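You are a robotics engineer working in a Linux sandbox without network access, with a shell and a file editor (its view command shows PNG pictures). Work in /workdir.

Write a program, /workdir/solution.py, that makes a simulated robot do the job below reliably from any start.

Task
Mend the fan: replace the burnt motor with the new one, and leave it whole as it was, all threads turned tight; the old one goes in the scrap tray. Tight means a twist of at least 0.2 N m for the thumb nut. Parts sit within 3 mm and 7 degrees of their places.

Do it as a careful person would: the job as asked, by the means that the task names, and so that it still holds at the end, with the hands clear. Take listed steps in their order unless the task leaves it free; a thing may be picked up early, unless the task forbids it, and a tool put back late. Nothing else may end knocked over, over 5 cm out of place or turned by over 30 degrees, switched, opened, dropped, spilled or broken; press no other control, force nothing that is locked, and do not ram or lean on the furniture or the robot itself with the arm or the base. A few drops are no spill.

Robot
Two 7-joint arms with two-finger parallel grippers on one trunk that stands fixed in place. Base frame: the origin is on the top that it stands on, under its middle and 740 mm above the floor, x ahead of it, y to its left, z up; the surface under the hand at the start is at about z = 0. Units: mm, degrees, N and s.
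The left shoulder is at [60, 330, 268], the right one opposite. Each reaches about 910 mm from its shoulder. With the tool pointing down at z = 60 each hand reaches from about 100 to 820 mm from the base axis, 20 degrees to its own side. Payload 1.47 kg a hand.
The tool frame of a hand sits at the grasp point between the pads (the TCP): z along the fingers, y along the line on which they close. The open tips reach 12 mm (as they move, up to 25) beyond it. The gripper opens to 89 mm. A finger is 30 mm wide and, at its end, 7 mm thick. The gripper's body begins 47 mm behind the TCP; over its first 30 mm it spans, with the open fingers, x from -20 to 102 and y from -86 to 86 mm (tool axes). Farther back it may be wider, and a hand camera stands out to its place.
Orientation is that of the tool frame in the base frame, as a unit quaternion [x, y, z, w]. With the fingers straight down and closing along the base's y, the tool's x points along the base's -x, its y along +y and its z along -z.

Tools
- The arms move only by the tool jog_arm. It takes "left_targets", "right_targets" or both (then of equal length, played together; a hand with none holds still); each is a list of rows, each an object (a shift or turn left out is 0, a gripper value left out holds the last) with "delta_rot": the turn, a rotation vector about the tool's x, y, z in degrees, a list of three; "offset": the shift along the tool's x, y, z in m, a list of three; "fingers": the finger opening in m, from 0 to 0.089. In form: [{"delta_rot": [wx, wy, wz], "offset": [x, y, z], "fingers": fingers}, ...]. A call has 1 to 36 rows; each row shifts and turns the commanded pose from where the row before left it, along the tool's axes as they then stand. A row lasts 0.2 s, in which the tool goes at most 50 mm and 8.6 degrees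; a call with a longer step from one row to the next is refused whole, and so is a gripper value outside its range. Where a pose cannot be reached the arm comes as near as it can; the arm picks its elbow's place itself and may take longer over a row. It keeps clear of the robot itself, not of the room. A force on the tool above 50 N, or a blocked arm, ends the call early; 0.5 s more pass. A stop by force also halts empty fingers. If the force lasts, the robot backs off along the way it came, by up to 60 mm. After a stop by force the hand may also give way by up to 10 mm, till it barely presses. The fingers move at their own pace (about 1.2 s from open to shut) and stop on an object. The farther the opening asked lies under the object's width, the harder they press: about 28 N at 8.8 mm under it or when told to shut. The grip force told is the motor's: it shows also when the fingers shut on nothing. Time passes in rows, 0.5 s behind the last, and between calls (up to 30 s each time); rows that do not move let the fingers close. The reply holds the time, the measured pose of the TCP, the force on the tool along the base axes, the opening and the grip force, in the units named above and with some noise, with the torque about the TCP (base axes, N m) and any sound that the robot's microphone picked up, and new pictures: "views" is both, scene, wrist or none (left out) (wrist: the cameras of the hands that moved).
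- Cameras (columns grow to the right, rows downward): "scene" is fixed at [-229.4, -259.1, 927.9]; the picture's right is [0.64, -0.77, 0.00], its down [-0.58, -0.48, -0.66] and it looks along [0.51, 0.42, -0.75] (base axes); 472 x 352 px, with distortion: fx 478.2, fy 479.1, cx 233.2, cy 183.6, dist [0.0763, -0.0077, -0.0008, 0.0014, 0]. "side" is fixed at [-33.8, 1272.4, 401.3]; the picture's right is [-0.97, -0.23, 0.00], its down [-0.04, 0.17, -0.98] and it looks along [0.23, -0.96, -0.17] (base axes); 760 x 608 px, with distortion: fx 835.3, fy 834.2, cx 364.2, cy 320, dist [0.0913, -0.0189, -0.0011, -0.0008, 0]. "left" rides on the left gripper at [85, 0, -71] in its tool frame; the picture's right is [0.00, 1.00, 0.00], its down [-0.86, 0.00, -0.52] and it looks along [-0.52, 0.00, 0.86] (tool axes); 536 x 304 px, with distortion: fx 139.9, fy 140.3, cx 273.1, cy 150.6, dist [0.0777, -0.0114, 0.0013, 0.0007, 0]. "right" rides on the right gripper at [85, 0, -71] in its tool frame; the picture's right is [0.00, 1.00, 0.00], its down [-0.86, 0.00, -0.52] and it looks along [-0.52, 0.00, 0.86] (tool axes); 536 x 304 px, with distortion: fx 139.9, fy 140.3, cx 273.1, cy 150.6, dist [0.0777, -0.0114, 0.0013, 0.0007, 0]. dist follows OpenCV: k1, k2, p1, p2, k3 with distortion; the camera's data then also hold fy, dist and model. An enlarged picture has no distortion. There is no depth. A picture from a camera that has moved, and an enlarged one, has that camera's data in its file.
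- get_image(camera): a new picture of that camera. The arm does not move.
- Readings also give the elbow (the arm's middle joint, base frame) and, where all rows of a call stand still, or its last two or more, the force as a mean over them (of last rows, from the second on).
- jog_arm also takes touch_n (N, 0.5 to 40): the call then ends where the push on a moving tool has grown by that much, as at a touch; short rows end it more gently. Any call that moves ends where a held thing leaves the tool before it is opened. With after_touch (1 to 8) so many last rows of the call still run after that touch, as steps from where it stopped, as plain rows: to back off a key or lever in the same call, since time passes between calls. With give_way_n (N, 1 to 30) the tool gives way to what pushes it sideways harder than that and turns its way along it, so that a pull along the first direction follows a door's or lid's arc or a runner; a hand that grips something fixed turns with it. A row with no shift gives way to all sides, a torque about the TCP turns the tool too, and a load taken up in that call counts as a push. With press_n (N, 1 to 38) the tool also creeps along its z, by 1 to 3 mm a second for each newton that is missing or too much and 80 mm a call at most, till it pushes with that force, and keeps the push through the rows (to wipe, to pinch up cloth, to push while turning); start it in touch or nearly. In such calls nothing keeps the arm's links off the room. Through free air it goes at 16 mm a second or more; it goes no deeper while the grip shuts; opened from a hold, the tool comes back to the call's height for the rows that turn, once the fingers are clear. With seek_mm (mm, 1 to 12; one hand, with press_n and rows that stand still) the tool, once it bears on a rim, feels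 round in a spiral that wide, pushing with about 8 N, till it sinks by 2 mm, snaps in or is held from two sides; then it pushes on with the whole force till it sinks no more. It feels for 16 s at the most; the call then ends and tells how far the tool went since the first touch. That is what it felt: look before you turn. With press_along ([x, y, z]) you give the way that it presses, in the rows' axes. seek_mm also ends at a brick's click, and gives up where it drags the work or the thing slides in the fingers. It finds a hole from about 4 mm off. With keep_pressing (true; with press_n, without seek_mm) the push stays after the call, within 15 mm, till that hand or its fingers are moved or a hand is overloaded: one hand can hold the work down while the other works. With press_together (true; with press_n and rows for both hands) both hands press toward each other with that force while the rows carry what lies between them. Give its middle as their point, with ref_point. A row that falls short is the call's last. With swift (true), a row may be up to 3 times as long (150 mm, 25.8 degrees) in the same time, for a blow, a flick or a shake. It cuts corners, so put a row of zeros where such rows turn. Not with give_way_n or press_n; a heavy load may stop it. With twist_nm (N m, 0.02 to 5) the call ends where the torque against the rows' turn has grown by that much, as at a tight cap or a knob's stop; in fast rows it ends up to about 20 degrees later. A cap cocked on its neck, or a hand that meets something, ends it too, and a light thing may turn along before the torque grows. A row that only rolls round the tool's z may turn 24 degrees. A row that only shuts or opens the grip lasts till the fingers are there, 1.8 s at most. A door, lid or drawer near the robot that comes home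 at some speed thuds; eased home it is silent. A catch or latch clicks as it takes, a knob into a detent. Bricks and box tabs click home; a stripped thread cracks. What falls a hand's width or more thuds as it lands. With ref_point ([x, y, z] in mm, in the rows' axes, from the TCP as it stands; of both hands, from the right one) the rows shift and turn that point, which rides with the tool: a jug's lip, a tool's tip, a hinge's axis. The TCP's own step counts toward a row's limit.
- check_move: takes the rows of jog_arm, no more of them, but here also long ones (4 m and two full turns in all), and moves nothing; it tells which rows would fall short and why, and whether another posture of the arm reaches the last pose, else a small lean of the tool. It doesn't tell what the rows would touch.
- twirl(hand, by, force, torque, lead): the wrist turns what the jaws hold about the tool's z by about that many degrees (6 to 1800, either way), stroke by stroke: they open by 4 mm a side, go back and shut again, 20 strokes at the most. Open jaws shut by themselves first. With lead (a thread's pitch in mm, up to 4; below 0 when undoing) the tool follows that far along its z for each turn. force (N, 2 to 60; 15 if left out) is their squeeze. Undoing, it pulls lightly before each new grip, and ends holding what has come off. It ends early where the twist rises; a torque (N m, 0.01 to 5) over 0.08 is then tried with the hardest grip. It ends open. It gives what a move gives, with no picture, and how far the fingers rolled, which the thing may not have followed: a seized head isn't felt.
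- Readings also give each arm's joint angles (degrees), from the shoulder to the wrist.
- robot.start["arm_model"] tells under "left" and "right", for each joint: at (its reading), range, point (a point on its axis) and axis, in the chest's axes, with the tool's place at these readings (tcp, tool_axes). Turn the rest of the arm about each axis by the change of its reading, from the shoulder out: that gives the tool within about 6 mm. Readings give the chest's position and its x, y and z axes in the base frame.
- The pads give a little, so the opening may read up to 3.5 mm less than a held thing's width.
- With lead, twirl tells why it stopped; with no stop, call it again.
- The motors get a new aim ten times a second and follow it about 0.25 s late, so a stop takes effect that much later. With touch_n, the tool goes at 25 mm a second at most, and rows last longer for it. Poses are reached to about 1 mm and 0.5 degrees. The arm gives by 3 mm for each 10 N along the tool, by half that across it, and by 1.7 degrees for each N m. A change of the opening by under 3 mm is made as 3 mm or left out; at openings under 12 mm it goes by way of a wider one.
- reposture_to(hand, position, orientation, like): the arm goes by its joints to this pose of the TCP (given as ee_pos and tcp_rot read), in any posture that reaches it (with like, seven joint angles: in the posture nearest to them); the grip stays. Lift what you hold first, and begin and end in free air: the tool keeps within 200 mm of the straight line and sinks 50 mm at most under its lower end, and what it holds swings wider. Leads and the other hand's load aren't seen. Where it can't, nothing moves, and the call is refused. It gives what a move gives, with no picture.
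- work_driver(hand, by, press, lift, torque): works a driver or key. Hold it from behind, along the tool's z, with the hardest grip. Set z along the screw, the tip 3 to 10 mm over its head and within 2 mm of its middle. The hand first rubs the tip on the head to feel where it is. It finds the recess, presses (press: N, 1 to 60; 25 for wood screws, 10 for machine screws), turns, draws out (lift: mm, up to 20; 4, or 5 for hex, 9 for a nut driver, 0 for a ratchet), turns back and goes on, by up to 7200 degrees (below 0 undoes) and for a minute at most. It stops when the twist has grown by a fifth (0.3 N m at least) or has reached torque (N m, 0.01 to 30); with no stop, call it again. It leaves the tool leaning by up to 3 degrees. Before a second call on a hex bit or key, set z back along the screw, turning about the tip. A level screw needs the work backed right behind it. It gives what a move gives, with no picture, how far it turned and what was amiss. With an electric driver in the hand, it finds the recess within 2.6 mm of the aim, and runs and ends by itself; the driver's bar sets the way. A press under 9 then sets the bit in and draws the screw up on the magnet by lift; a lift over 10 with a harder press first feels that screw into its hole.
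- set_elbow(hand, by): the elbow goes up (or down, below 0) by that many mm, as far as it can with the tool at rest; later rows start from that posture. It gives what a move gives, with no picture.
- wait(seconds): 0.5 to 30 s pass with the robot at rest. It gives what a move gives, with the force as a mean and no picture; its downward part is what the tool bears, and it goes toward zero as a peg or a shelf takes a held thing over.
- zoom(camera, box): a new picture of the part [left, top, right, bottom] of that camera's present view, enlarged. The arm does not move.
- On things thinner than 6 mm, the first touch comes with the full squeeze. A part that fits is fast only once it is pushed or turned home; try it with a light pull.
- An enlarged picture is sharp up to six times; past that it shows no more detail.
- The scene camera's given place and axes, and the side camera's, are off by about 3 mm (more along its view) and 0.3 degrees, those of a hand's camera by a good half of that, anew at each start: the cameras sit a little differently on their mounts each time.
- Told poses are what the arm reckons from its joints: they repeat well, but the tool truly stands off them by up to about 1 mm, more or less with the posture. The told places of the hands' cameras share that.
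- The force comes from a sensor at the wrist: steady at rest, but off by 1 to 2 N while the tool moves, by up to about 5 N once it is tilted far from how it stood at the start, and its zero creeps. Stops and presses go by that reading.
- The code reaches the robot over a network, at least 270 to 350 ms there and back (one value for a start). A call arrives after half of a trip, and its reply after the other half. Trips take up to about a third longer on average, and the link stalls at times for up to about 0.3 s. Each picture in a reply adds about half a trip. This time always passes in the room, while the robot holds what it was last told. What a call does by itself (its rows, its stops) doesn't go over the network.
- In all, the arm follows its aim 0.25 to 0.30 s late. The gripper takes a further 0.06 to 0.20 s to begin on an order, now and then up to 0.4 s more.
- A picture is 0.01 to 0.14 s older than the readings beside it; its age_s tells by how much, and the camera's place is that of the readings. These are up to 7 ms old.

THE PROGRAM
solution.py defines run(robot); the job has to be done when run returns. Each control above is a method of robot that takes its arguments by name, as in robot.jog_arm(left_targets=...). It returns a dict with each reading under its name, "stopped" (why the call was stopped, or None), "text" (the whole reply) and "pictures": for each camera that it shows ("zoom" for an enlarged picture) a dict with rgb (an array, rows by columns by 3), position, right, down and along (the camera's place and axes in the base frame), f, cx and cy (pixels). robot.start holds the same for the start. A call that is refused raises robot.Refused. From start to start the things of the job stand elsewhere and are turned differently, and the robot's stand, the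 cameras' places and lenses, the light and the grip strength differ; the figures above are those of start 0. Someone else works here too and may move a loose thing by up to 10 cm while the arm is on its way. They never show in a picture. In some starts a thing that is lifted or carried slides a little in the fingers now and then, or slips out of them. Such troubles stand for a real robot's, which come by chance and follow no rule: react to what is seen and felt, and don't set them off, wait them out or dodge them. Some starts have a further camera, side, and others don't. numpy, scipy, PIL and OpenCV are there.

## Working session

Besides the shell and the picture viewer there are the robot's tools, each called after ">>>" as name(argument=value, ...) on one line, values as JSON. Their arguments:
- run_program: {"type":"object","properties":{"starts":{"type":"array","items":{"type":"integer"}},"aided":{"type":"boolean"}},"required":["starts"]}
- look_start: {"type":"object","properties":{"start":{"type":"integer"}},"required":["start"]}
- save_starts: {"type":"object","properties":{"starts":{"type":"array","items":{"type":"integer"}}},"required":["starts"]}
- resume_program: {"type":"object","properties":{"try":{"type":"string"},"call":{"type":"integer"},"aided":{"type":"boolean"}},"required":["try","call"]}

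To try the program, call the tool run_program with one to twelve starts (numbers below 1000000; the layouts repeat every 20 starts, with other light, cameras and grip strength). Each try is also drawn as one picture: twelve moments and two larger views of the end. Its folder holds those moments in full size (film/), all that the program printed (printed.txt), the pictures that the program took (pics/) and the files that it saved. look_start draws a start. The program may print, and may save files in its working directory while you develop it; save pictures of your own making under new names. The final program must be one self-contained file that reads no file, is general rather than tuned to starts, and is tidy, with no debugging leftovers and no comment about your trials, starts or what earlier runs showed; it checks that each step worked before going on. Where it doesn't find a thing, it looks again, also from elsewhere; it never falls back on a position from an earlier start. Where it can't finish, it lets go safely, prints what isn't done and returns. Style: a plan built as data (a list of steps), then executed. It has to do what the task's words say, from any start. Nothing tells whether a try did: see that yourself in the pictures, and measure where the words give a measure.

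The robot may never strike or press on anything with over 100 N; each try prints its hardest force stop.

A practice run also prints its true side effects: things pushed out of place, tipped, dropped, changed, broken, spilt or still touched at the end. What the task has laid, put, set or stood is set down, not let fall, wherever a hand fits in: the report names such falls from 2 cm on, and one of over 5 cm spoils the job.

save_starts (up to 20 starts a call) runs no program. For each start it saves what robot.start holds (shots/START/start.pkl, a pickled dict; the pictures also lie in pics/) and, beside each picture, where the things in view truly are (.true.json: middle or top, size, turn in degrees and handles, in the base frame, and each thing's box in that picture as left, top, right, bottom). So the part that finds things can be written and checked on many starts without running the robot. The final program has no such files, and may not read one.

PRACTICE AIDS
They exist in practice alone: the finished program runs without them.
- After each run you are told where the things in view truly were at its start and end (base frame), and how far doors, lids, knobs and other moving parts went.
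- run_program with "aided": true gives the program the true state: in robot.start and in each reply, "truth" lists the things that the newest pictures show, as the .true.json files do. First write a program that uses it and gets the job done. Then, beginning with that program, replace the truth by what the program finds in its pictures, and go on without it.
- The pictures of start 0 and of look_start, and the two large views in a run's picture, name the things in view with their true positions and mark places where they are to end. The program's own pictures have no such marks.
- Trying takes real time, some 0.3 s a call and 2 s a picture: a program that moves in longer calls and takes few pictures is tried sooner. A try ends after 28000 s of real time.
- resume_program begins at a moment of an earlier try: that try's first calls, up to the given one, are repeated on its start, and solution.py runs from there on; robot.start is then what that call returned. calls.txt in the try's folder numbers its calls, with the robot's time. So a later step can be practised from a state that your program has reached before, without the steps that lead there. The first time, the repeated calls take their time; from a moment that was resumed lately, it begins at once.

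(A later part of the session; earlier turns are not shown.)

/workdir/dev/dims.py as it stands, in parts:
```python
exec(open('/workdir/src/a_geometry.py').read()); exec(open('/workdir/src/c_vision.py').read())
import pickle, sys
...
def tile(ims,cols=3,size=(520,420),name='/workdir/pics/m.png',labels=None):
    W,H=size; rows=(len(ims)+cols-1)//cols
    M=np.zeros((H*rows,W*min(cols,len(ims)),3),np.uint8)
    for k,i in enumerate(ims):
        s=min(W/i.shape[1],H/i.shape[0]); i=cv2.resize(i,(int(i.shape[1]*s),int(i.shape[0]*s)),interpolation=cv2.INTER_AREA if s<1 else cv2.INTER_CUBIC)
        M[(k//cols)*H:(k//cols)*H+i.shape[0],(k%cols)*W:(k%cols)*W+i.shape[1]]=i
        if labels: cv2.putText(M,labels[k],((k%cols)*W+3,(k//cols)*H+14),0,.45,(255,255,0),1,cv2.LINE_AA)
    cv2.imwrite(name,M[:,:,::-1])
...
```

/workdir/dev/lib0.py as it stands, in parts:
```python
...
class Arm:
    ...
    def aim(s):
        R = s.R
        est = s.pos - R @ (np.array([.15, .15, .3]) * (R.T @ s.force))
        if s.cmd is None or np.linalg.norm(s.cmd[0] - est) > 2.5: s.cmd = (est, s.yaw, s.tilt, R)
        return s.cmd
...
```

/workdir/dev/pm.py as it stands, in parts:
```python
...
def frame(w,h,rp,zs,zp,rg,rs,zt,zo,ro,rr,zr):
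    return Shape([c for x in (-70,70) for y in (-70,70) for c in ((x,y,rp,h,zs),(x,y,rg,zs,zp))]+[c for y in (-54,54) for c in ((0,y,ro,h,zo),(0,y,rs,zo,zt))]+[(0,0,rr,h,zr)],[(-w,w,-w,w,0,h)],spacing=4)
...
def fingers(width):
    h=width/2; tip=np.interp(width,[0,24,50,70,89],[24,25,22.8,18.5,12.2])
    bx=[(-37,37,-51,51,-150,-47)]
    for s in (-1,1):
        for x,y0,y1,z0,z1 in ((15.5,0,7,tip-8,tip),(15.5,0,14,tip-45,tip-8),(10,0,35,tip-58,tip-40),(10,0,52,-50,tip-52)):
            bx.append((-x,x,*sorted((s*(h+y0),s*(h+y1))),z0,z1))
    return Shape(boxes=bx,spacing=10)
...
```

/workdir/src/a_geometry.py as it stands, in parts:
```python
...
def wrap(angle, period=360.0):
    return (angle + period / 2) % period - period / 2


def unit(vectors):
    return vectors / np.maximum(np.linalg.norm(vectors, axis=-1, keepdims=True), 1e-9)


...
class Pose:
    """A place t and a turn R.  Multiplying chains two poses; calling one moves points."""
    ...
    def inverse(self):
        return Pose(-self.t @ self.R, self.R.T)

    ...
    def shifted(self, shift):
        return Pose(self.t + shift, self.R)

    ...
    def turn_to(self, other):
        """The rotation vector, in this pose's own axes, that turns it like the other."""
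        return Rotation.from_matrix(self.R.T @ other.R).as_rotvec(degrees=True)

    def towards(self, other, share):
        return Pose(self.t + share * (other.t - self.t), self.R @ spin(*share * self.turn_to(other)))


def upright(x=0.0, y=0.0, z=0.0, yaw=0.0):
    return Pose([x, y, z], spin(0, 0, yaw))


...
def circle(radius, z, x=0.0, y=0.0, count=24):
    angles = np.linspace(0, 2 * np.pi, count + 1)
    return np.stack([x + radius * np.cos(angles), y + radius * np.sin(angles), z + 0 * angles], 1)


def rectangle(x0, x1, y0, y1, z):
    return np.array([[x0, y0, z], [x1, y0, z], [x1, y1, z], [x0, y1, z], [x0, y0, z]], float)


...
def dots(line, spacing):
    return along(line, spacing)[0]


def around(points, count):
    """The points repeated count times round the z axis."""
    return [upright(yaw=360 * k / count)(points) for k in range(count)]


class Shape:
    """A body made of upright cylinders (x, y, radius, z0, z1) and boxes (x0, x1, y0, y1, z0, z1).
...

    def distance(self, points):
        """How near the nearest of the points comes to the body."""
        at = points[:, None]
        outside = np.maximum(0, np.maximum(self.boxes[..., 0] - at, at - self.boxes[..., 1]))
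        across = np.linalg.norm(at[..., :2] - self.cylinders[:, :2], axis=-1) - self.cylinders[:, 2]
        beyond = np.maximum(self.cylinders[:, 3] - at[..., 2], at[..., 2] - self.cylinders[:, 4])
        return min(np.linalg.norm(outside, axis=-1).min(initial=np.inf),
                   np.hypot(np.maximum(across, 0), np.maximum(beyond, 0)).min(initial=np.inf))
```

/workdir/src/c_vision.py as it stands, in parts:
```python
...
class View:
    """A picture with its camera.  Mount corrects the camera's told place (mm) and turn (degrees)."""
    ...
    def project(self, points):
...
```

View /workdir/pics/m.png

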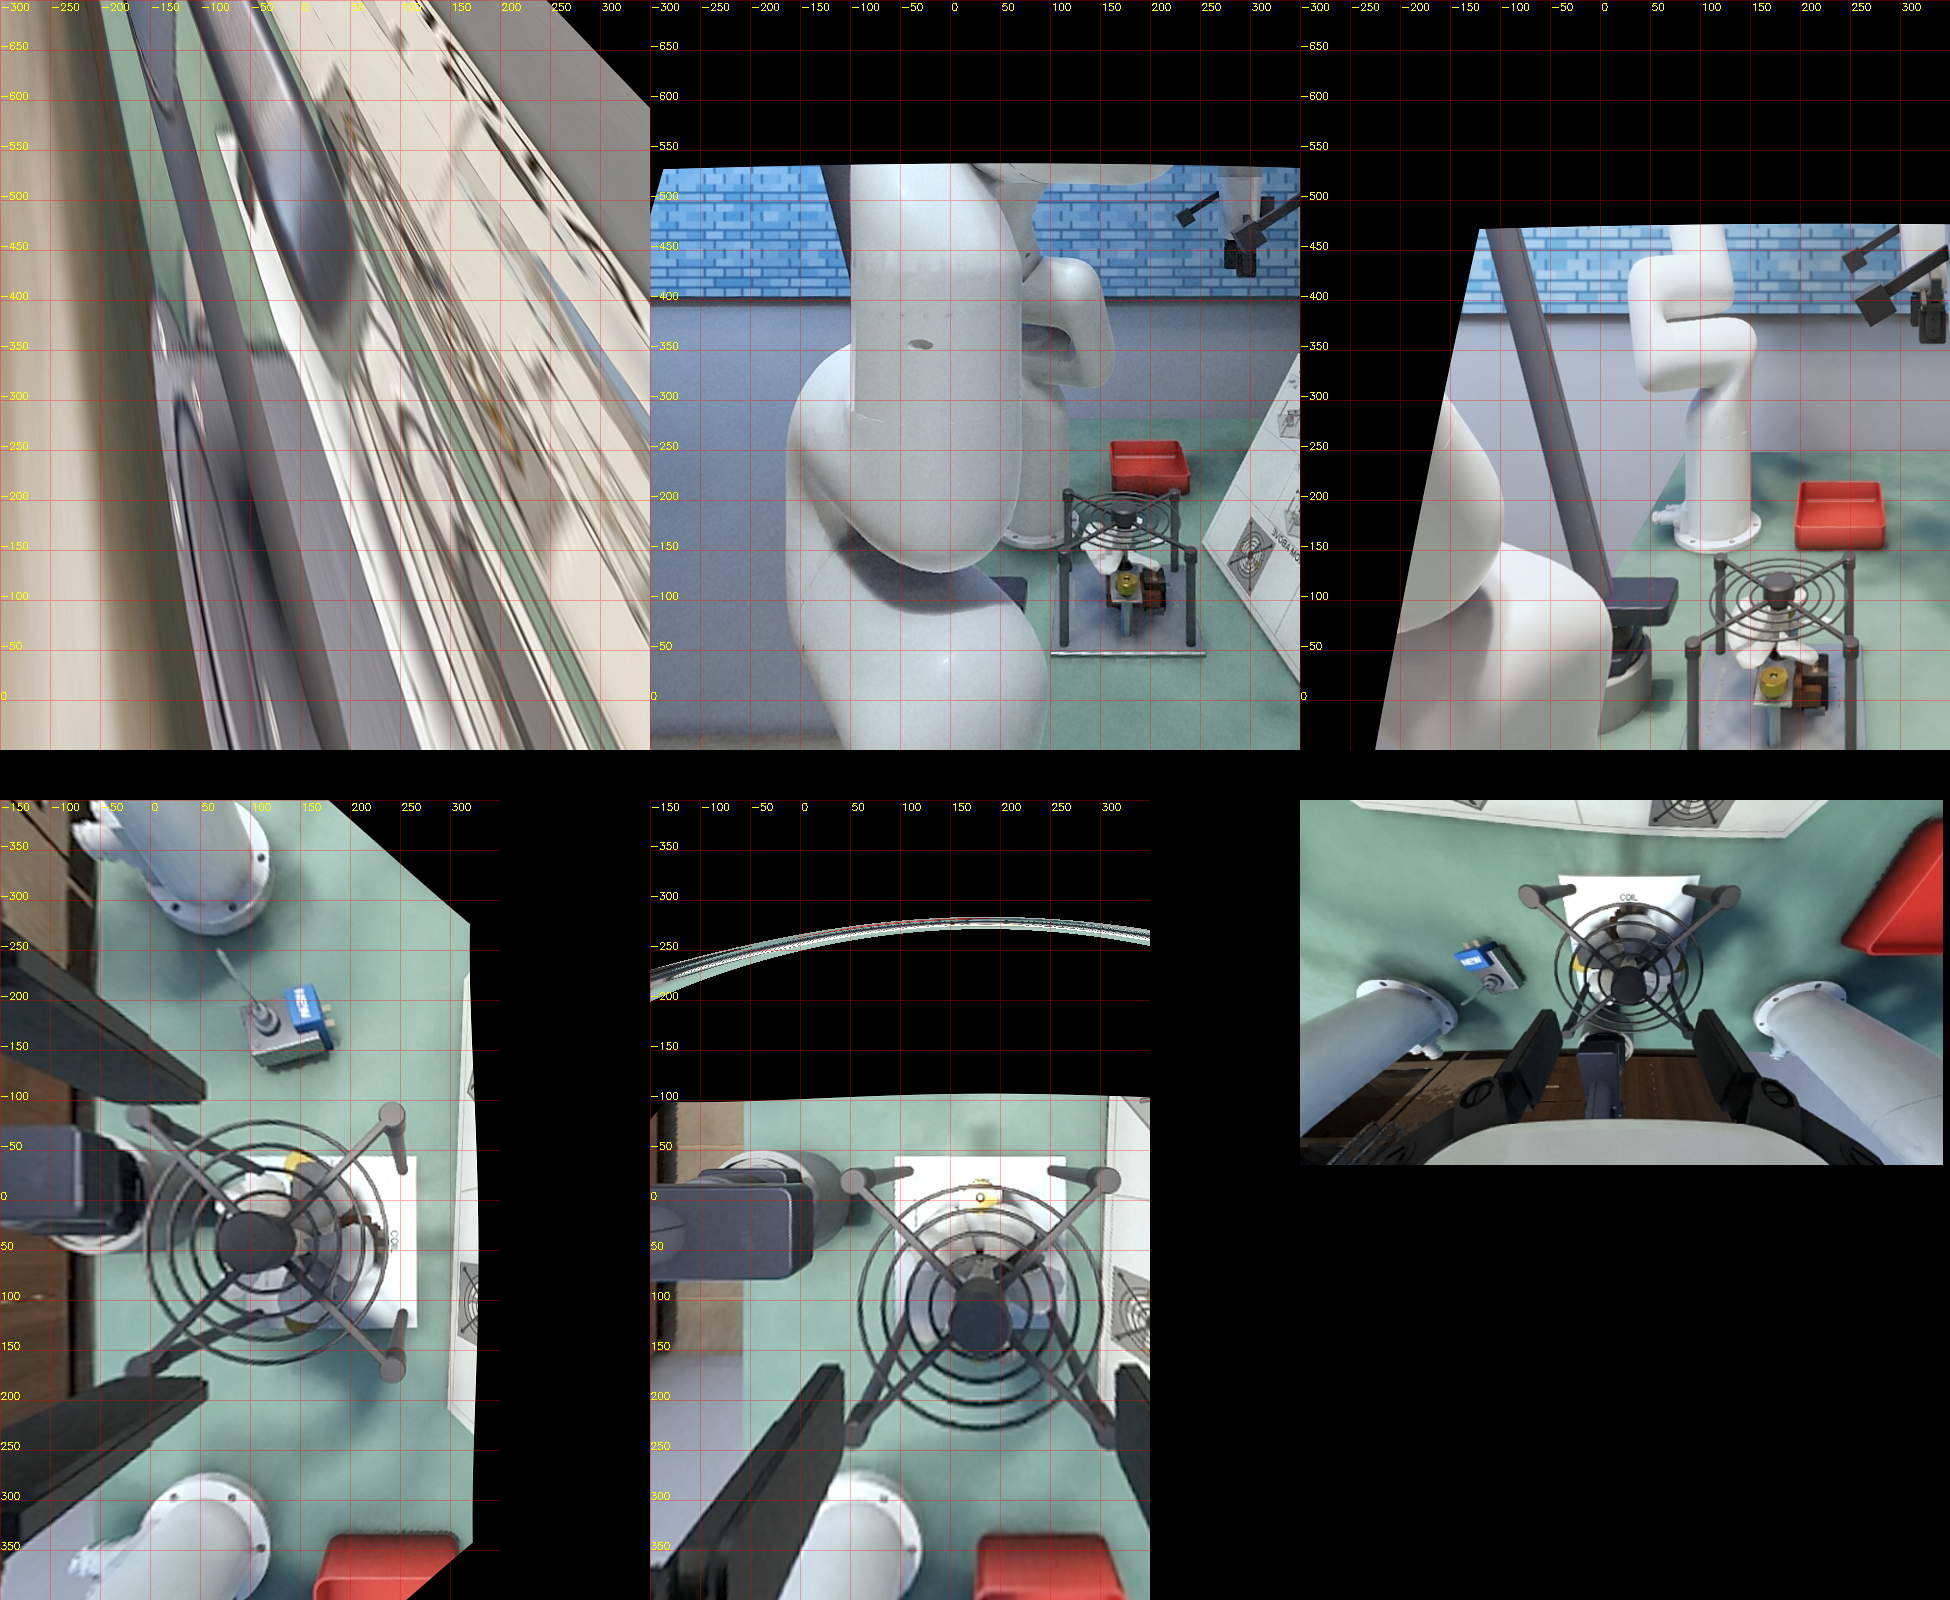

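```bash
cd /workdir/src; python3 - <<'EOF'
s=open('a_geometry.py').read()
old=s[s.index('    def distance(self, points):'):]
new='''    def distance(self, points):
        """How far each of the points is from the body."""
        at = points[..., None, :]
        outside = np.maximum(0, np.maximum(self.boxes[..., 0] - at, at - self.boxes[..., 1]))
        across = np.linalg.norm(at[..., :2] - self.cylinders[:, :2], axis=-1) - self.cylinders[:, 2]
        beyond = np.maximum(self.cylinders[:, 3] - at[..., 2], at[..., 2] - self.cylinders[:, 4])
        return np.minimum(np.linalg.norm(outside, axis=-1).min(-1, initial=np.inf),
                          np.hypot(np.maximum(across, 0), np.maximum(beyond, 0)).min(-1, initial=np.inf))


def gap(movers, obstacles, enough=25.0):
    """The least distance between two lists of (shape, pose), told only up to enough."""
    least = enough
    for pair in product(movers, obstacles):
        for (solid, place), (other, other_place) in (pair, pair[::-1]):
            if np.linalg.norm(place(solid.middle) - other_place(other.middle)) < solid.size + other.size + least:
                points = (place.inverse * other_place)(other.points)
                near = ((points > solid.low - least) & (points < solid.high + least)).all(1)
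                least = solid.distance(points[near]).min(initial=least)
    return least
'''
open('a_geometry.py','w').write(s.replace(old,new))
EOF
cat > b_shapes.py <<'EOF'


# -------------------------------------------------------------------------------------- shapes
# Each shape has its origin under its axis.  The motor's coil lies towards x, in the fan too.

CORNERS = list(product((-70, 70), repeat=2))
STUDS = (-54, 54)
BLADE = [(9.2, 1.8, 15.1), (24.5, 5.4, 15.1), (42.2, 12.2, 15.5), (50.9, 10.7, 15.5), (55.2, 1.5, 15.2),
         (54.4, -9.6, 8.1), (51.3, -19.5, 2.1), (44.2, -27.4, 1.4), (34.5, -27.3, 1.2), (18.8, -15.9, 1.0),
         (6.9, -6.4, 0.9)]

FRAME = Shape(
    cylinders=[(x, y, *part) for x, y in CORNERS for part in ((5.35, 6, 98), (3, 98, 105))]
    + [(0, y, *part) for y in STUDS for part in ((5.8, 6, 49), (3, 49, 65))] + [(0, 0, 13, 6, 12)],
    boxes=[(-83.8, 83.8, -83.8, 83.8, 0, 5.6)],
    colours={"solid": [dots(rectangle(-79, 79, -79, 79, 6), 20), circle(35, 6, count=6)],
             "mat": [dots(rectangle(-91, 91, -91, 91, 6), 23)]},
    period=90, spacing=4)
GUARD = Shape(
    cylinders=[(x, y, 7.35, 0, 12.1) for x, y in CORNERS] + [(0, 0, 15.9, 8.9, 24.6)],
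    rods=[(circle(radius, 10.6, count=60), 1.3) for radius in (28, 41, 54, 67)]
    + [(spoke, 2.55) for spoke in around([[12, 12, 10.6], [64, 64, 10.6]], 4)],
    colours={"solid": [circle(4, 12, x, y, 4) for x, y in CORNERS] + [circle(12, 24, count=8)],
             "mat": [circle(84, 12, count=4), circle(47, 12, count=4)] + around([[84, 56, 12], [56, 84, 12]], 4)},
    period=90, spacing=4)
WHEEL = Shape(
    cylinders=[(0, 0, 8.95, 0, 29.4)], lines=around(BLADE, 5),
    colours={"solid": around([[22, -5, 9], [40, 6, 9], [50, 0, 9], [47, -16, 9], [37, -19, 9]], 5),
             "mat": around([[42, 22, 9], [62, 0, 9], [59, -17, 9]], 5)},
    period=72, spacing=2.5)
NUT = Shape(
    cylinders=[(0, 0, 12.45, 6.4, 16.5)], lines=[circle(3.3, 16.5), circle(1, 0)],
    colours={"brass": [circle(9, 16, count=10)], "mat": [circle(17, 16, count=10)]},
    period=1, spacing=1.5)
BRIDGE = Shape(
    boxes=[(-16.7, 16.7, -65.6, 65.6, 9.9, 12.5), (-16.7, -15.3, -59, 59, 0, 9.9), (15.3, 16.7, -59, 59, 0, 9.9)],
    lines=[circle(10.4, 12.5)] + [circle(3.65, 12.5, 0, y) for y in STUDS],
    colours={"solid": [dots(rectangle(-13, 13, -62, 62, 12), 13)], "mat": [dots(rectangle(-22, 22, -71, 71, 12), 15)]},
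    period=180, spacing=2.5)
GROMMET = Shape(
    cylinders=[(0, 0, 12.3, 0, 10.2), (0, 0, 9.5, 10.2, 14.8)], lines=[circle(7.5, 14.8)],
    colours={"dark": [circle(10, 10, count=10)], "mat": [circle(17, 10, count=10)]},
    period=1, spacing=1.5)
BURNT_MOTOR, NEW_MOTOR = (Shape(
    cylinders=[(0, 0, 10.85, 23.9, 30.2), (0, 0, 7, 30.2, 37.3), (0, 0, 1.9, 37.3, 81.3)],
    boxes=[(-21.4, 42.4, -23, 23, 9.8, 23.9), (23.9, 47.9, -15.9, 15.9, 1, 34.4)],
    colours={coil: [dots(rectangle(27, 45, -12, 12, 34), 8)], "solid": [dots(rectangle(-17, 20, -19, 19, 24), 12)],
             "mat": [dots(rectangle(-28, 58, -30, 30, 24), 15)]},
    spacing=2.5) for coil in ("dark", "blue"))
TRAY = Shape(
    boxes=[(-65, -62, -75, 75, 0, 34), (62, 65, -75, 75, 0, 34), (-65, 65, -75, -72, 0, 34), (-65, 65, 72, 75, 0, 34)],
    colours={"red": [dots(rectangle(-58, 58, -68, 68, 34), 18)], "mat": [dots(rectangle(-72, 72, -82, 82, 34), 20)]},
    period=180, spacing=6)
LEAFLET = Shape(
    boxes=[(0.575 * z - 97, 97, -212, 212, z, z + 22) for z in range(0, 264, 22)],
    colours={"solid": [dots([[-91, -205, 10], [-91, 205, 10]], 25)]
             + [[[0.575 * z - 97, y, z] for y in (-203, 203)] for z in (10, 60, 60, 120, 120)],
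             "mat": [dots([[-105, -205, 0], [-105, 205, 0]], 25)]
             + [[[0.575 * z - 97, y, z] for y in (-222, 222)] for z in (10, 60, 60, 120, 120)]},
    spacing=25)
TRUNK = Shape(
    cylinders=[(0, 0, 52, 0, 70)] + [(60, y, *part) for y in (-330, 330) for part in ((65, 0, 20), (48, 20, 330))],
    boxes=[(-40, 75, -32, 32, 65, 115)] + [(-z / 4 - 20, 45 - z / 4, -25, 25, z, z + 100) for z in range(110, 800, 100)],
    spacing=20)


@lru_cache(maxsize=None)
def gripper(opening):
    """The fingers and the gripper's body, in the tool frame."""
    tip = np.interp(opening, [0, 24, 50, 70, 89], [24, 25, 22.8, 18.5, 12.2])
    finger = [(15.5, 7, tip - 8, tip), (15.5, 13, -18, tip - 8), (8, 24, -30, -12), (8, 52, -50, -28)]
    return Shape(boxes=[(-24, 37, -51, 51, -150, -47)]
                 + [(-half, half, *sorted((side * opening / 2, side * (opening / 2 + thick))), z0, z1)
                    for half, thick, z0, z1 in finger for side in (-1, 1)], spacing=8)


WRIST = Shape(cylinders=[(0, 0, 52, -300, -150)], boxes=[(76, 108, -14, 14, -98, -63), (37, 92, -10, 10, -150, -85)],
              spacing=15)


@dataclass
class Handling:
    """How a part is held and fitted."""
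    width: float                # of the part between the fingers
    tips: tuple                 # where the finger tips go, as (x, z) on the part
    lead: float                 # how far above its seat it can first meet the fan
    turns: tuple = None         # the yaws of the hand on the part; None where the grip is round
    tilts: tuple = (0,)
    squeeze: float = 0.0        # the opening asked when gripping


@dataclass(eq=False)
class Thing:
    name: str
    shape: Shape
    handling: Handling = None
    seat: Pose = None           # its place in the fan, in the frame's axes
    pose: Pose = None
    place: str = "table"        # or "fan", "hand" or "tray"
    tight: bool = False         # the fan has to be held down to get it off


def list_things():
    motor = Handling(46, (14, 15), 10, turns=(0, 180), tilts=(0, -20, 20))
    nut = Handling(24.8, (0, 6), 14)
    things = [
        Thing("frame", FRAME), Thing("tray", TRAY), Thing("leaflet", LEAFLET),
        Thing("new motor", NEW_MOTOR, motor, upright(z=6)),
        Thing("burnt motor", BURNT_MOTOR, motor, upright(z=6), place="fan"),
        Thing("grommet", GROMMET, Handling(24.8, (0, 2), 50, squeeze=19), upright(z=38), place="fan"),
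        Thing("bridge", BRIDGE, Handling(34, (0, 5), 48, turns=(-90, 90)), upright(z=40), place="fan"),
        Thing("first nut", NUT, nut, upright(0, STUDS[0], 52), place="fan"),
        Thing("second nut", NUT, nut, upright(0, STUDS[1], 52), place="fan"),
        Thing("wheel", WHEEL, Handling(18, (0, 19.5), 19), upright(z=70), place="fan"),
        Thing("guard", GUARD, Handling(32, (0, 14), 9), upright(z=98), place="fan", tight=True)]
    return {thing.name: thing for thing in things}
EOF
cat > d_arm.py <<'EOF'


# ---------------------------------------------------------------------------------------- arms

class Trouble(Exception):
    """A step did not go as planned."""


class Slipped(Trouble):
    """The part has left the fingers."""


class Link:
    """The robot and its latest readings."""

    def __init__(self, robot):
        self.robot, self.readings = robot, dict(robot.start)

    def call(self, control, **arguments):
        try:
            reply = getattr(self.robot, control)(**arguments)
        except self.robot.Refused as refusal:
            raise Trouble(f"{control} was refused: {refusal}") from refusal
        self.readings.update(reply)
        return reply


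class Arm:
    GIVE = np.array([0.15, 0.15, 0.3])      # mm for each newton, along the tool's axes

    def __init__(self, link, side):
        start = link.robot.start
        self.link, self.side, self.outward = link, side, 1 if side == "left" else -1
        model, chest = start["arm_model"][side], Pose(start["chest position"], np.array(start["chest axes"]).T)
        self.zero, self.limits = np.array(model["at"]), np.array(model["range"])
        self.pivots, self.axes = chest(model["point"]), unit(np.array(model["axis"]) @ chest.R.T)
        self.tool = chest * Pose(model["tcp"], np.array(model["tool_axes"]).T)
        self.shoulder = self.pivots[0]
        self.lens = View(start["pictures"][side], fingers=[(gripper(round(self.opening)), self.pose)])
        self.lens_tool = self.pose
        self.mount = np.zeros(6)
        self.aim = self.pose
        self.load = self.grip = None        # the thing held, and its pose in the tool frame
        self.resting = self.bracing = False

    def read(self, name):
        return np.array(self.link.readings[f"{self.side}_{name}"], float)

    @property
    def pose(self):
        return Pose(self.read("ee_pos"), Rotation.from_quat(self.read("tcp_rot")).as_matrix())

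    @property
    def force(self):
        return self.read("contact_force")

    @property
    def opening(self):
        return float(self.read("grip_width"))

    def holds(self, thing):
        wide_enough = self.opening > 0.6 * thing.handling.width
        return wide_enough and self.opening < thing.handling.width + 4 and self.read("gripper_force") > 3

    def bodies(self, pose, opening=None):
        """The hand, with what it carries, as (shape, pose) for a pose of the tool."""
        hand = [(gripper(round(self.opening if opening is None else opening)), pose), (WRIST, pose)]
        return hand + ([(self.load.shape, pose * self.grip)] if self.load else [])

    # Kinematics: each of these works on many postures at once.

    def forward(self, joints):
        """The joints' places and axes, and the tool's place and turn."""
        R, t = np.tile(np.eye(3), (len(joints), 1, 1)), np.zeros((len(joints), 3))
        places, axes = [], []
        for pivot, axis, angles in zip(self.pivots, self.axes, (joints - self.zero).T):
            places.append(R @ pivot + t)
            axes.append(R @ axis)
            turn = Rotation.from_rotvec(axes[-1] * angles[:, None], degrees=True).as_matrix()
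            R, t = turn @ R, np.einsum("nij,nj->ni", turn, t - places[-1]) + places[-1]
        return np.stack(places, 1), np.stack(axes, 1), R @ self.tool.t + t, R @ self.tool.R

    def solve(self, joints, goal, free=np.ones(7)):
        """Bring the tool to goal by the least joint movement; also tells which postures get there."""
        for _ in range(20):
            places, axes, t, R = self.forward(joints)
            error = np.hstack([goal.t - t, 250 * Rotation.from_matrix(goal.R @ R.transpose(0, 2, 1)).as_rotvec()])
            reached = np.linalg.norm(error, axis=1) < 1.5
            if reached.all():
                break
            J = np.concatenate([np.cross(axes, t[:, None] - places), 250 * axes], 2) * free[:, None]
            step = (J @ np.linalg.solve(J.transpose(0, 2, 1) @ J + 100 * np.eye(6), error[..., None]))[..., 0]
            joints = joints + np.degrees(step / np.maximum(1, np.abs(step).max(1, keepdims=True) / 0.35))
        return joints, reached

    def postures(self, goal):
        """Postures that reach goal, with the elbow swung to either side."""
        joints = np.array([[0, -20, swing, 130, roll, 60, 0.0]
                           for swing in range(-75, 76, 15) for roll in ((0,) if goal.lean > 175 else (-80, 0, 80))])
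        _, axes, t, _ = self.forward(joints)
        bearings = [np.arctan2(p[..., 1] - self.shoulder[1], p[..., 0] - self.shoulder[0]) for p in (goal.t, t)]
        joints[:, 0] = np.degrees(bearings[0] - bearings[1]) * axes[:, 0, 2]
        _, axes, _, R = self.forward(joints)
        roll = R.transpose(0, 2, 1) @ goal.R
        joints[:, 6] = (np.degrees(np.arctan2(roll[:, 1, 0] - roll[:, 0, 1], roll[:, 0, 0] + roll[:, 1, 1]))
                        * (axes[:, 6] * R[:, :, 2]).sum(1))
        joints, reached = self.solve(joints, goal, free=np.array([1, 1, 0, 1, 1, 1, 1]))
        return wrap(joints[reached] - self.limits.mean(1)) + self.limits.mean(1)

    def skeleton(self, joints):
        """Points along the upper arm, the forearm and the wrist."""
        places, _, t, _ = self.forward(joints)
        corners = [places[:, 1], places[:, 3], places[:, 5], places[:, 6], (places[:, 6] + t) / 2]
        return np.stack([a + (b - a) * share for a, b in zip(corners, corners[1:]) for share in (0.5, 1)], 1)

    # Moves

    def command(self, control, **arguments):
        """A call that moves this arm; checks afterwards that the load is still there."""
        self.resting = False
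        reply = self.link.call(control, **arguments)
        if reply["stopped"]:
            self.take_aim()
        if self.load and not self.holds(self.load):
            thing, self.load = self.load, None
            thing.place, thing.pose = "table", upright(*self.pose.t[:2], 0, thing.pose.yaw)
            raise Slipped(f"the {thing.name} slipped out of the fingers")
        return reply

    def take_aim(self):
        pose = self.pose
        self.aim = pose.shifted(-pose.R @ (self.GIVE * (self.force @ pose.R)))

    def jog(self, rows, **options):
        return self.command("jog_arm", **{f"{self.side}_targets": rows}, **options)

    @staticmethod
    def rows(start, goal, step):
        count = int(max(np.linalg.norm(goal.t - start.t) / step, np.linalg.norm(start.turn_to(goal)) / 8)) + 1
        poses = [start.towards(goal, k / count) for k in range(count + 1)]
        return [{"offset": (a.inverse(b.t) / 1000).tolist(), "delta_rot": a.turn_to(b).tolist()}
                for a, b in zip(poses, poses[1:])]

    def move(self, goal, step=40.0, touch=None, opening=None):
        """Go in a straight line.  With touch, stop at that force and tell whether it was felt."""
        rows = self.rows(self.aim, goal, step)
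        if opening is not None:
            rows[0]["fingers"] = opening / 1000
        self.aim = goal
        for first in range(0, len(rows), 36):
            stopped = self.jog(rows[first:first + 36], **({"touch_n": touch} if touch else {}))["stopped"]
            if stopped and touch and "as much as was asked" in stopped:
                return True
            if stopped:
                raise Trouble(f"the {self.side} arm was stopped: {stopped}")
        return False

    def settle(self, goal, within=0.6, opening=None):
        """Go to a pose in free air and correct what is left."""
        self.move(goal, opening=opening)
        for _ in range(2):
            if np.linalg.norm(self.pose.t - goal.t) < within and np.linalg.norm(self.pose.turn_to(goal)) < 0.6:
                return
            self.aim = self.pose
            self.move(goal)
        if np.linalg.norm(self.pose.t - goal.t) > within + 2:
            raise Trouble(f"the {self.side} hand did not get to its place")

    def can_move(self, goal):
        rows = self.rows(self.aim, goal, 30)[:36]
        return "fall short" not in self.link.call("check_move", **{f"{self.side}_targets": rows})["text"]

    def swing(self, goal, joints):
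        """Go to a pose by the joints."""
        self.aim, start = goal, self.aim
        try:
            stopped = self.command("reposture_to", hand=self.side, position=goal.t.tolist(), like=joints.tolist(),
                                   orientation=Rotation.from_matrix(goal.R).as_quat().tolist())["stopped"]
        except Trouble:
            self.take_aim()
            raise
        if stopped:
            raise Trouble(f"the {self.side} arm was stopped: {stopped}")

    def set_fingers(self, opening):
        self.jog([{"fingers": opening / 1000}, {}])

    def push(self, force, rounds=5, until=None):
        """Bear on what the hand touches till the force on the tool is this one (base axes).
        Ends early, and says so, when the sound named by until is heard."""
        for _ in range(rounds):
            missing = force - self.force
            if np.linalg.norm(missing) < 1 + 0.05 * np.linalg.norm(force):
                break
            self.move(self.aim.shifted(-self.aim.R @ (0.9 * self.GIVE * (missing @ self.aim.R))), step=2.5)
            if until and until in self.link.readings["text"]:
                return True
        return False

    def twirl(self, **options):
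        reply = self.link.call("twirl", hand=self.side, **options)
        self.take_aim()
        return reply

    def look(self, points=None, margin=0.0):
        """A picture from this hand, enlarged to the points and margin mm round them."""
        if points is None:
            picture = self.link.call("get_image", camera=self.side)["pictures"][self.side]
        else:
            points = np.vstack([points + [x, y, 0] for x, y in product((-margin, margin), repeat=2)])
            pixels = self.lens.project((self.lens_tool * self.pose.inverse)(points))
            full = np.array(self.lens.rgb.shape[1::-1])
            low, high = np.clip(pixels.min(0), 0, full), np.clip(pixels.max(0), 0, full)
            size = np.clip(high - low, full / 6, full)
            low = np.clip((low + high - size) / 2, 0, full - size)
            box = [int(edge) for edge in (*low, *(low + size))]
            picture = self.link.call("zoom", camera=self.side, box=box)["pictures"]["zoom"]
        return View(picture, self.mount, [(gripper(round(self.opening)), self.pose)])
EOF
grep -rn "check_move" -A3 /workdir/runs/*/printed.txt | head -5; grep -rhn "fall\|short" /workdir/runs/*/printed.txt | cut -c1-400 | head; grep -h "stopped in row" /workdir/runs/012_start16/printed.txt | head -2 | cut -c200-; grep -h "come off" /workdir/runs/012_start16/printed.txt | cut -c1-400
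```

```text
s', 'right_tcp_rot', 'right_contact_force', 'right_ft_torque', 'right_grip_width', 'right_gripper_force', 'right_joint angles', 'right_elbow', "right joints allow a turn about the tool's z of", 'the right forearm leant on something, up to 47 N', 'chest position', 'chest axes', 'hardest press of base, trunk or arm so far', 'stops so far', 'stopped in row 12 (right hand)', 'truth', 'pictures', 'arm_model'])
[  88 -290  562] stopped in row 1 (right hand): the force on the tool changed by as much as was asked; the commanded pose now l
[7] twirl {'by': -1800, 'force': 30, 'lead': -1.0} t=364.8 right pos=[181.4  59.   94. ] yaw=49.3 tilt=0.2 F=[-0.1  0.1 -0.5] T=[-0.01 -0.01  0.  ] w=24.8 gf=27.9 j=[  31    1   41  140    0   39 -156] el=[  82 -276  560] it has come off its thread and is still held
      fingers rolled: -540.0 | strokes: 4 | stopped: it has come off its thread and is still held
[22] twirl {'by': -1800, 'force': 30, 'lead': -1.0} t=563.4 right pos=[178.  167.2  94.6] yaw=90.0 tilt=-0.6 F=[ 0.   0.6 -0.6] T=[-0.09  0.01 -0.01] w=24.8 gf=27.8 j=[  18   36   64  116  -41   54 -166] el=[ 226 -225  492] it has come off its thread and is still held
      fingers rolled: -540.0 | strokes: 4 | stopped: it has come off its thread and is still held
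```

```bash
cd /workdir; ls; ls src dev; wc -l src/*; cat src/a_geometry.py
```

```text
dev
last.sh
mont.py
pics
runs
shots
solution.py
src
start0
dev:
d1.py
d2.py
d3.py
dims.py
e1.py
e10.py
e11.py
e12.py
e13.py
e2.py
e3.py
e4.py
e5.py
e6.py
e7.py
e8.py
e9.py
hold0.py
kin0.py
lib0.py
model16.py
ortho.py
pm.py
t1.py
t2.py
t3.py
t4.py
t5.py

src:
a_geometry.py
b_shapes.py
c_vision.py
d_arm.py
  185 src/a_geometry.py
  116 src/b_shapes.py
  195 src/c_vision.py
  218 src/d_arm.py
  714 total
"""Mend the fan: take it apart, swap the burnt motor for the new one and build it up again.

Everything is found with the hand cameras, by matching simple solid models of the parts to the
pictures.  Lengths are in mm, angles in degrees and forces in N; poses are in the base frame
unless said otherwise.  The job itself is the list PLAN at the end of this file.
"""
from dataclasses import dataclass
from functools import lru_cache
from itertools import product

import cv2
import numpy as np
from scipy.ndimage import distance_transform_edt, maximum_filter1d
from scipy.spatial.transform import Rotation


# ------------------------------------------------------------------------------------ geometry

def wrap(angle, period=360.0):
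    return (angle + period / 2) % period - period / 2


def unit(vectors):
    return vectors / np.maximum(np.linalg.norm(vectors, axis=-1, keepdims=True), 1e-9)


def ramp(value, low, high):
    return np.clip((value - low) / (high - low), 0, 1)


def spin(*rotation_vector):
    return Rotation.from_rotvec(rotation_vector, degrees=True).as_matrix()


class Pose:
    """A place t and a turn R.  Multiplying chains two poses; calling one moves points."""

    def __init__(self, t=(0, 0, 0), R=np.eye(3)):
        self.t, self.R = np.array(t, float), R

    def __mul__(self, other):
        return Pose(self(other.t), self.R @ other.R)

    def __call__(self, points):
        return np.asarray(points, float) @ self.R.T + self.t

    @property
    def inverse(self):
        return Pose(-self.t @ self.R, self.R.T)

    @property
    def yaw(self):
        return np.degrees(np.arctan2(self.R[1, 0] - self.R[0, 1], self.R[0, 0] + self.R[1, 1]))

    @property
    def lean(self):
        return np.degrees(np.arccos(np.clip(self.R[2, 2], -1, 1)))

    def shifted(self, shift):
        return Pose(self.t + shift, self.R)

    def raised(self, height):
        return self.shifted([0, 0, height])

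    def at_height(self, z):
        return self.raised(z - self.t[2])

    def turn_to(self, other):
        """The rotation vector, in this pose's own axes, that turns it like the other."""
        return Rotation.from_matrix(self.R.T @ other.R).as_rotvec(degrees=True)

    def towards(self, other, share):
        return Pose(self.t + share * (other.t - self.t), self.R @ spin(*share * self.turn_to(other)))


def upright(x=0.0, y=0.0, z=0.0, yaw=0.0):
    return Pose([x, y, z], spin(0, 0, yaw))


def hand_down(point, yaw, tilt=0.0):
    """A tool pose with the fingers down and the camera on the side that yaw points to.

    A positive tilt leans the hand away from the camera's side, so that the camera rises.
    """
    return Pose(point, spin(0, 0, yaw) @ np.diag([1.0, -1, -1]) @ spin(0, tilt, 0))


def circle(radius, z, x=0.0, y=0.0, count=24):
    angles = np.linspace(0, 2 * np.pi, count + 1)
    return np.stack([x + radius * np.cos(angles), y + radius * np.sin(angles), z + 0 * angles], 1)


def rectangle(x0, x1, y0, y1, z):
    return np.array([[x0, y0, z], [x1, y0, z], [x1, y1, z], [x0, y1, z], [x0, y0, z]], float)


def along(line, spacing):
    """Evenly spread points on a line of corners, and the line's direction at each."""
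    line = np.asarray(line, float)
    steps = np.diff(line, axis=0)
    run = np.r_[0, np.cumsum(np.linalg.norm(steps, axis=1))]
    count = int(run[-1] / spacing + 0.77)
    at = (np.arange(count) + 0.5) * run[-1] / max(count, 1)
    piece = np.searchsorted(run, at) - 1
    directions = unit(steps[piece])
    return line[piece] + directions * (at - run[piece])[:, None], directions


def dots(line, spacing):
    return along(line, spacing)[0]


def around(points, count):
    """The points repeated count times round the z axis."""
    return [upright(yaw=360 * k / count)(points) for k in range(count)]


class Shape:
    """A body made of upright cylinders (x, y, radius, z0, z1) and boxes (x0, x1, y0, y1, z0, z1).

    Further edges come as lines of corners, and thin rods as (line, radius).  Colours names
    points at which a picture should show a colour.  The body looks the same again after a
    turn by period about its z axis.
    """

    def __init__(self, cylinders=(), boxes=(), lines=(), rods=(), colours=None, period=360, spacing=3.0):
        self.cylinders = np.array(cylinders, float).reshape(-1, 5)
        self.boxes = np.array(boxes, float).reshape(-1, 3, 2)
        self.colours = {name: np.vstack(points) for name, points in (colours or {}).items()}
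        self.period = period
        lines, rods = list(lines), list(rods)
        for x, y, radius, z0, z1 in cylinders:
            lines += [circle(radius, z, x, y, 60) for z in (z0, z1)]
            rods.append(([[x, y, z0], [x, y, z1]], radius))
        for x0, x1, y0, y1, z0, z1 in boxes:
            lines += [rectangle(x0, x1, y0, y1, z) for z in (z0, z1)]
            lines += [[[x, y, z0], [x, y, z1]] for x in (x0, x1) for y in (y0, y1)]
        edges = [(line, 0) for line in lines] + [(line, side * radius) for line, radius in rods for side in (-1, 1)]
        samples = [(*along(line, spacing), offset) for line, offset in edges]
        self.points = np.vstack([points for points, _, _ in samples])
        self.tangents = np.vstack([tangents for _, tangents, _ in samples])
        self.offsets = np.hstack([np.full(len(points), offset) for points, _, offset in samples])
        self.low, self.high = self.points.min(0), self.points.max(0)
        self.middle = (self.low + self.high) / 2
        self.size = np.linalg.norm(self.points - self.middle, axis=1).max()
        self.radius = np.linalg.norm(self.points[:, :2], axis=1).max()

    def outline(self, eye):
        """The edge points as they lie when seen from eye."""
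        return self.points + self.offsets[:, None] * unit(np.cross(self.tangents, eye - self.points))

    def hides(self, points, eye, skin=0.25):
        """Which points cannot be seen from eye, because the body is in the way."""
        start, ray = points[:, None], (eye - points)[:, None] + 1e-7
        ends = (self.boxes + [skin, -skin] - start[..., None]) / ray[..., None]
        boxed = np.maximum(ends.min(-1).max(-1), 0) < np.minimum(ends.max(-1).min(-1), 1)
        ends = (self.cylinders[:, 3:] + [skin, -skin] - start[..., 2:]) / ray[..., 2:]
        off, flat = start[..., :2] - self.cylinders[:, :2], ray[..., :2]
        speed = (flat ** 2).sum(-1)
        nearest = -(off * flat).sum(-1) / speed
        half = np.sqrt(np.maximum(0, nearest ** 2 - ((off ** 2).sum(-1) - (self.cylinders[:, 2] - skin) ** 2) / speed))
        enter = np.maximum(np.maximum(nearest - half, ends.min(-1)), 0)
        leave = np.minimum(np.minimum(nearest + half, ends.max(-1)), 1)
        return boxed.any(1) | (enter < leave).any(1)

    def distance(self, points):
        """How far each of the points is from the body."""
        at = points[..., None, :]
        outside = np.maximum(0, np.maximum(self.boxes[..., 0] - at, at - self.boxes[..., 1]))
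        across = np.linalg.norm(at[..., :2] - self.cylinders[:, :2], axis=-1) - self.cylinders[:, 2]
        beyond = np.maximum(self.cylinders[:, 3] - at[..., 2], at[..., 2] - self.cylinders[:, 4])
        return np.minimum(np.linalg.norm(outside, axis=-1).min(-1, initial=np.inf),
                          np.hypot(np.maximum(across, 0), np.maximum(beyond, 0)).min(-1, initial=np.inf))


def gap(movers, obstacles, enough=25.0):
    """The least distance between two lists of (shape, pose), told only up to enough."""
    least = enough
    for pair in product(movers, obstacles):
        for (solid, place), (other, other_place) in (pair, pair[::-1]):
            if np.linalg.norm(place(solid.middle) - other_place(other.middle)) < solid.size + other.size + least:
                points = (place.inverse * other_place)(other.points)
                near = ((points > solid.low - least) & (points < solid.high + least)).all(1)
                least = solid.distance(points[near]).min(initial=least)
    return least
```

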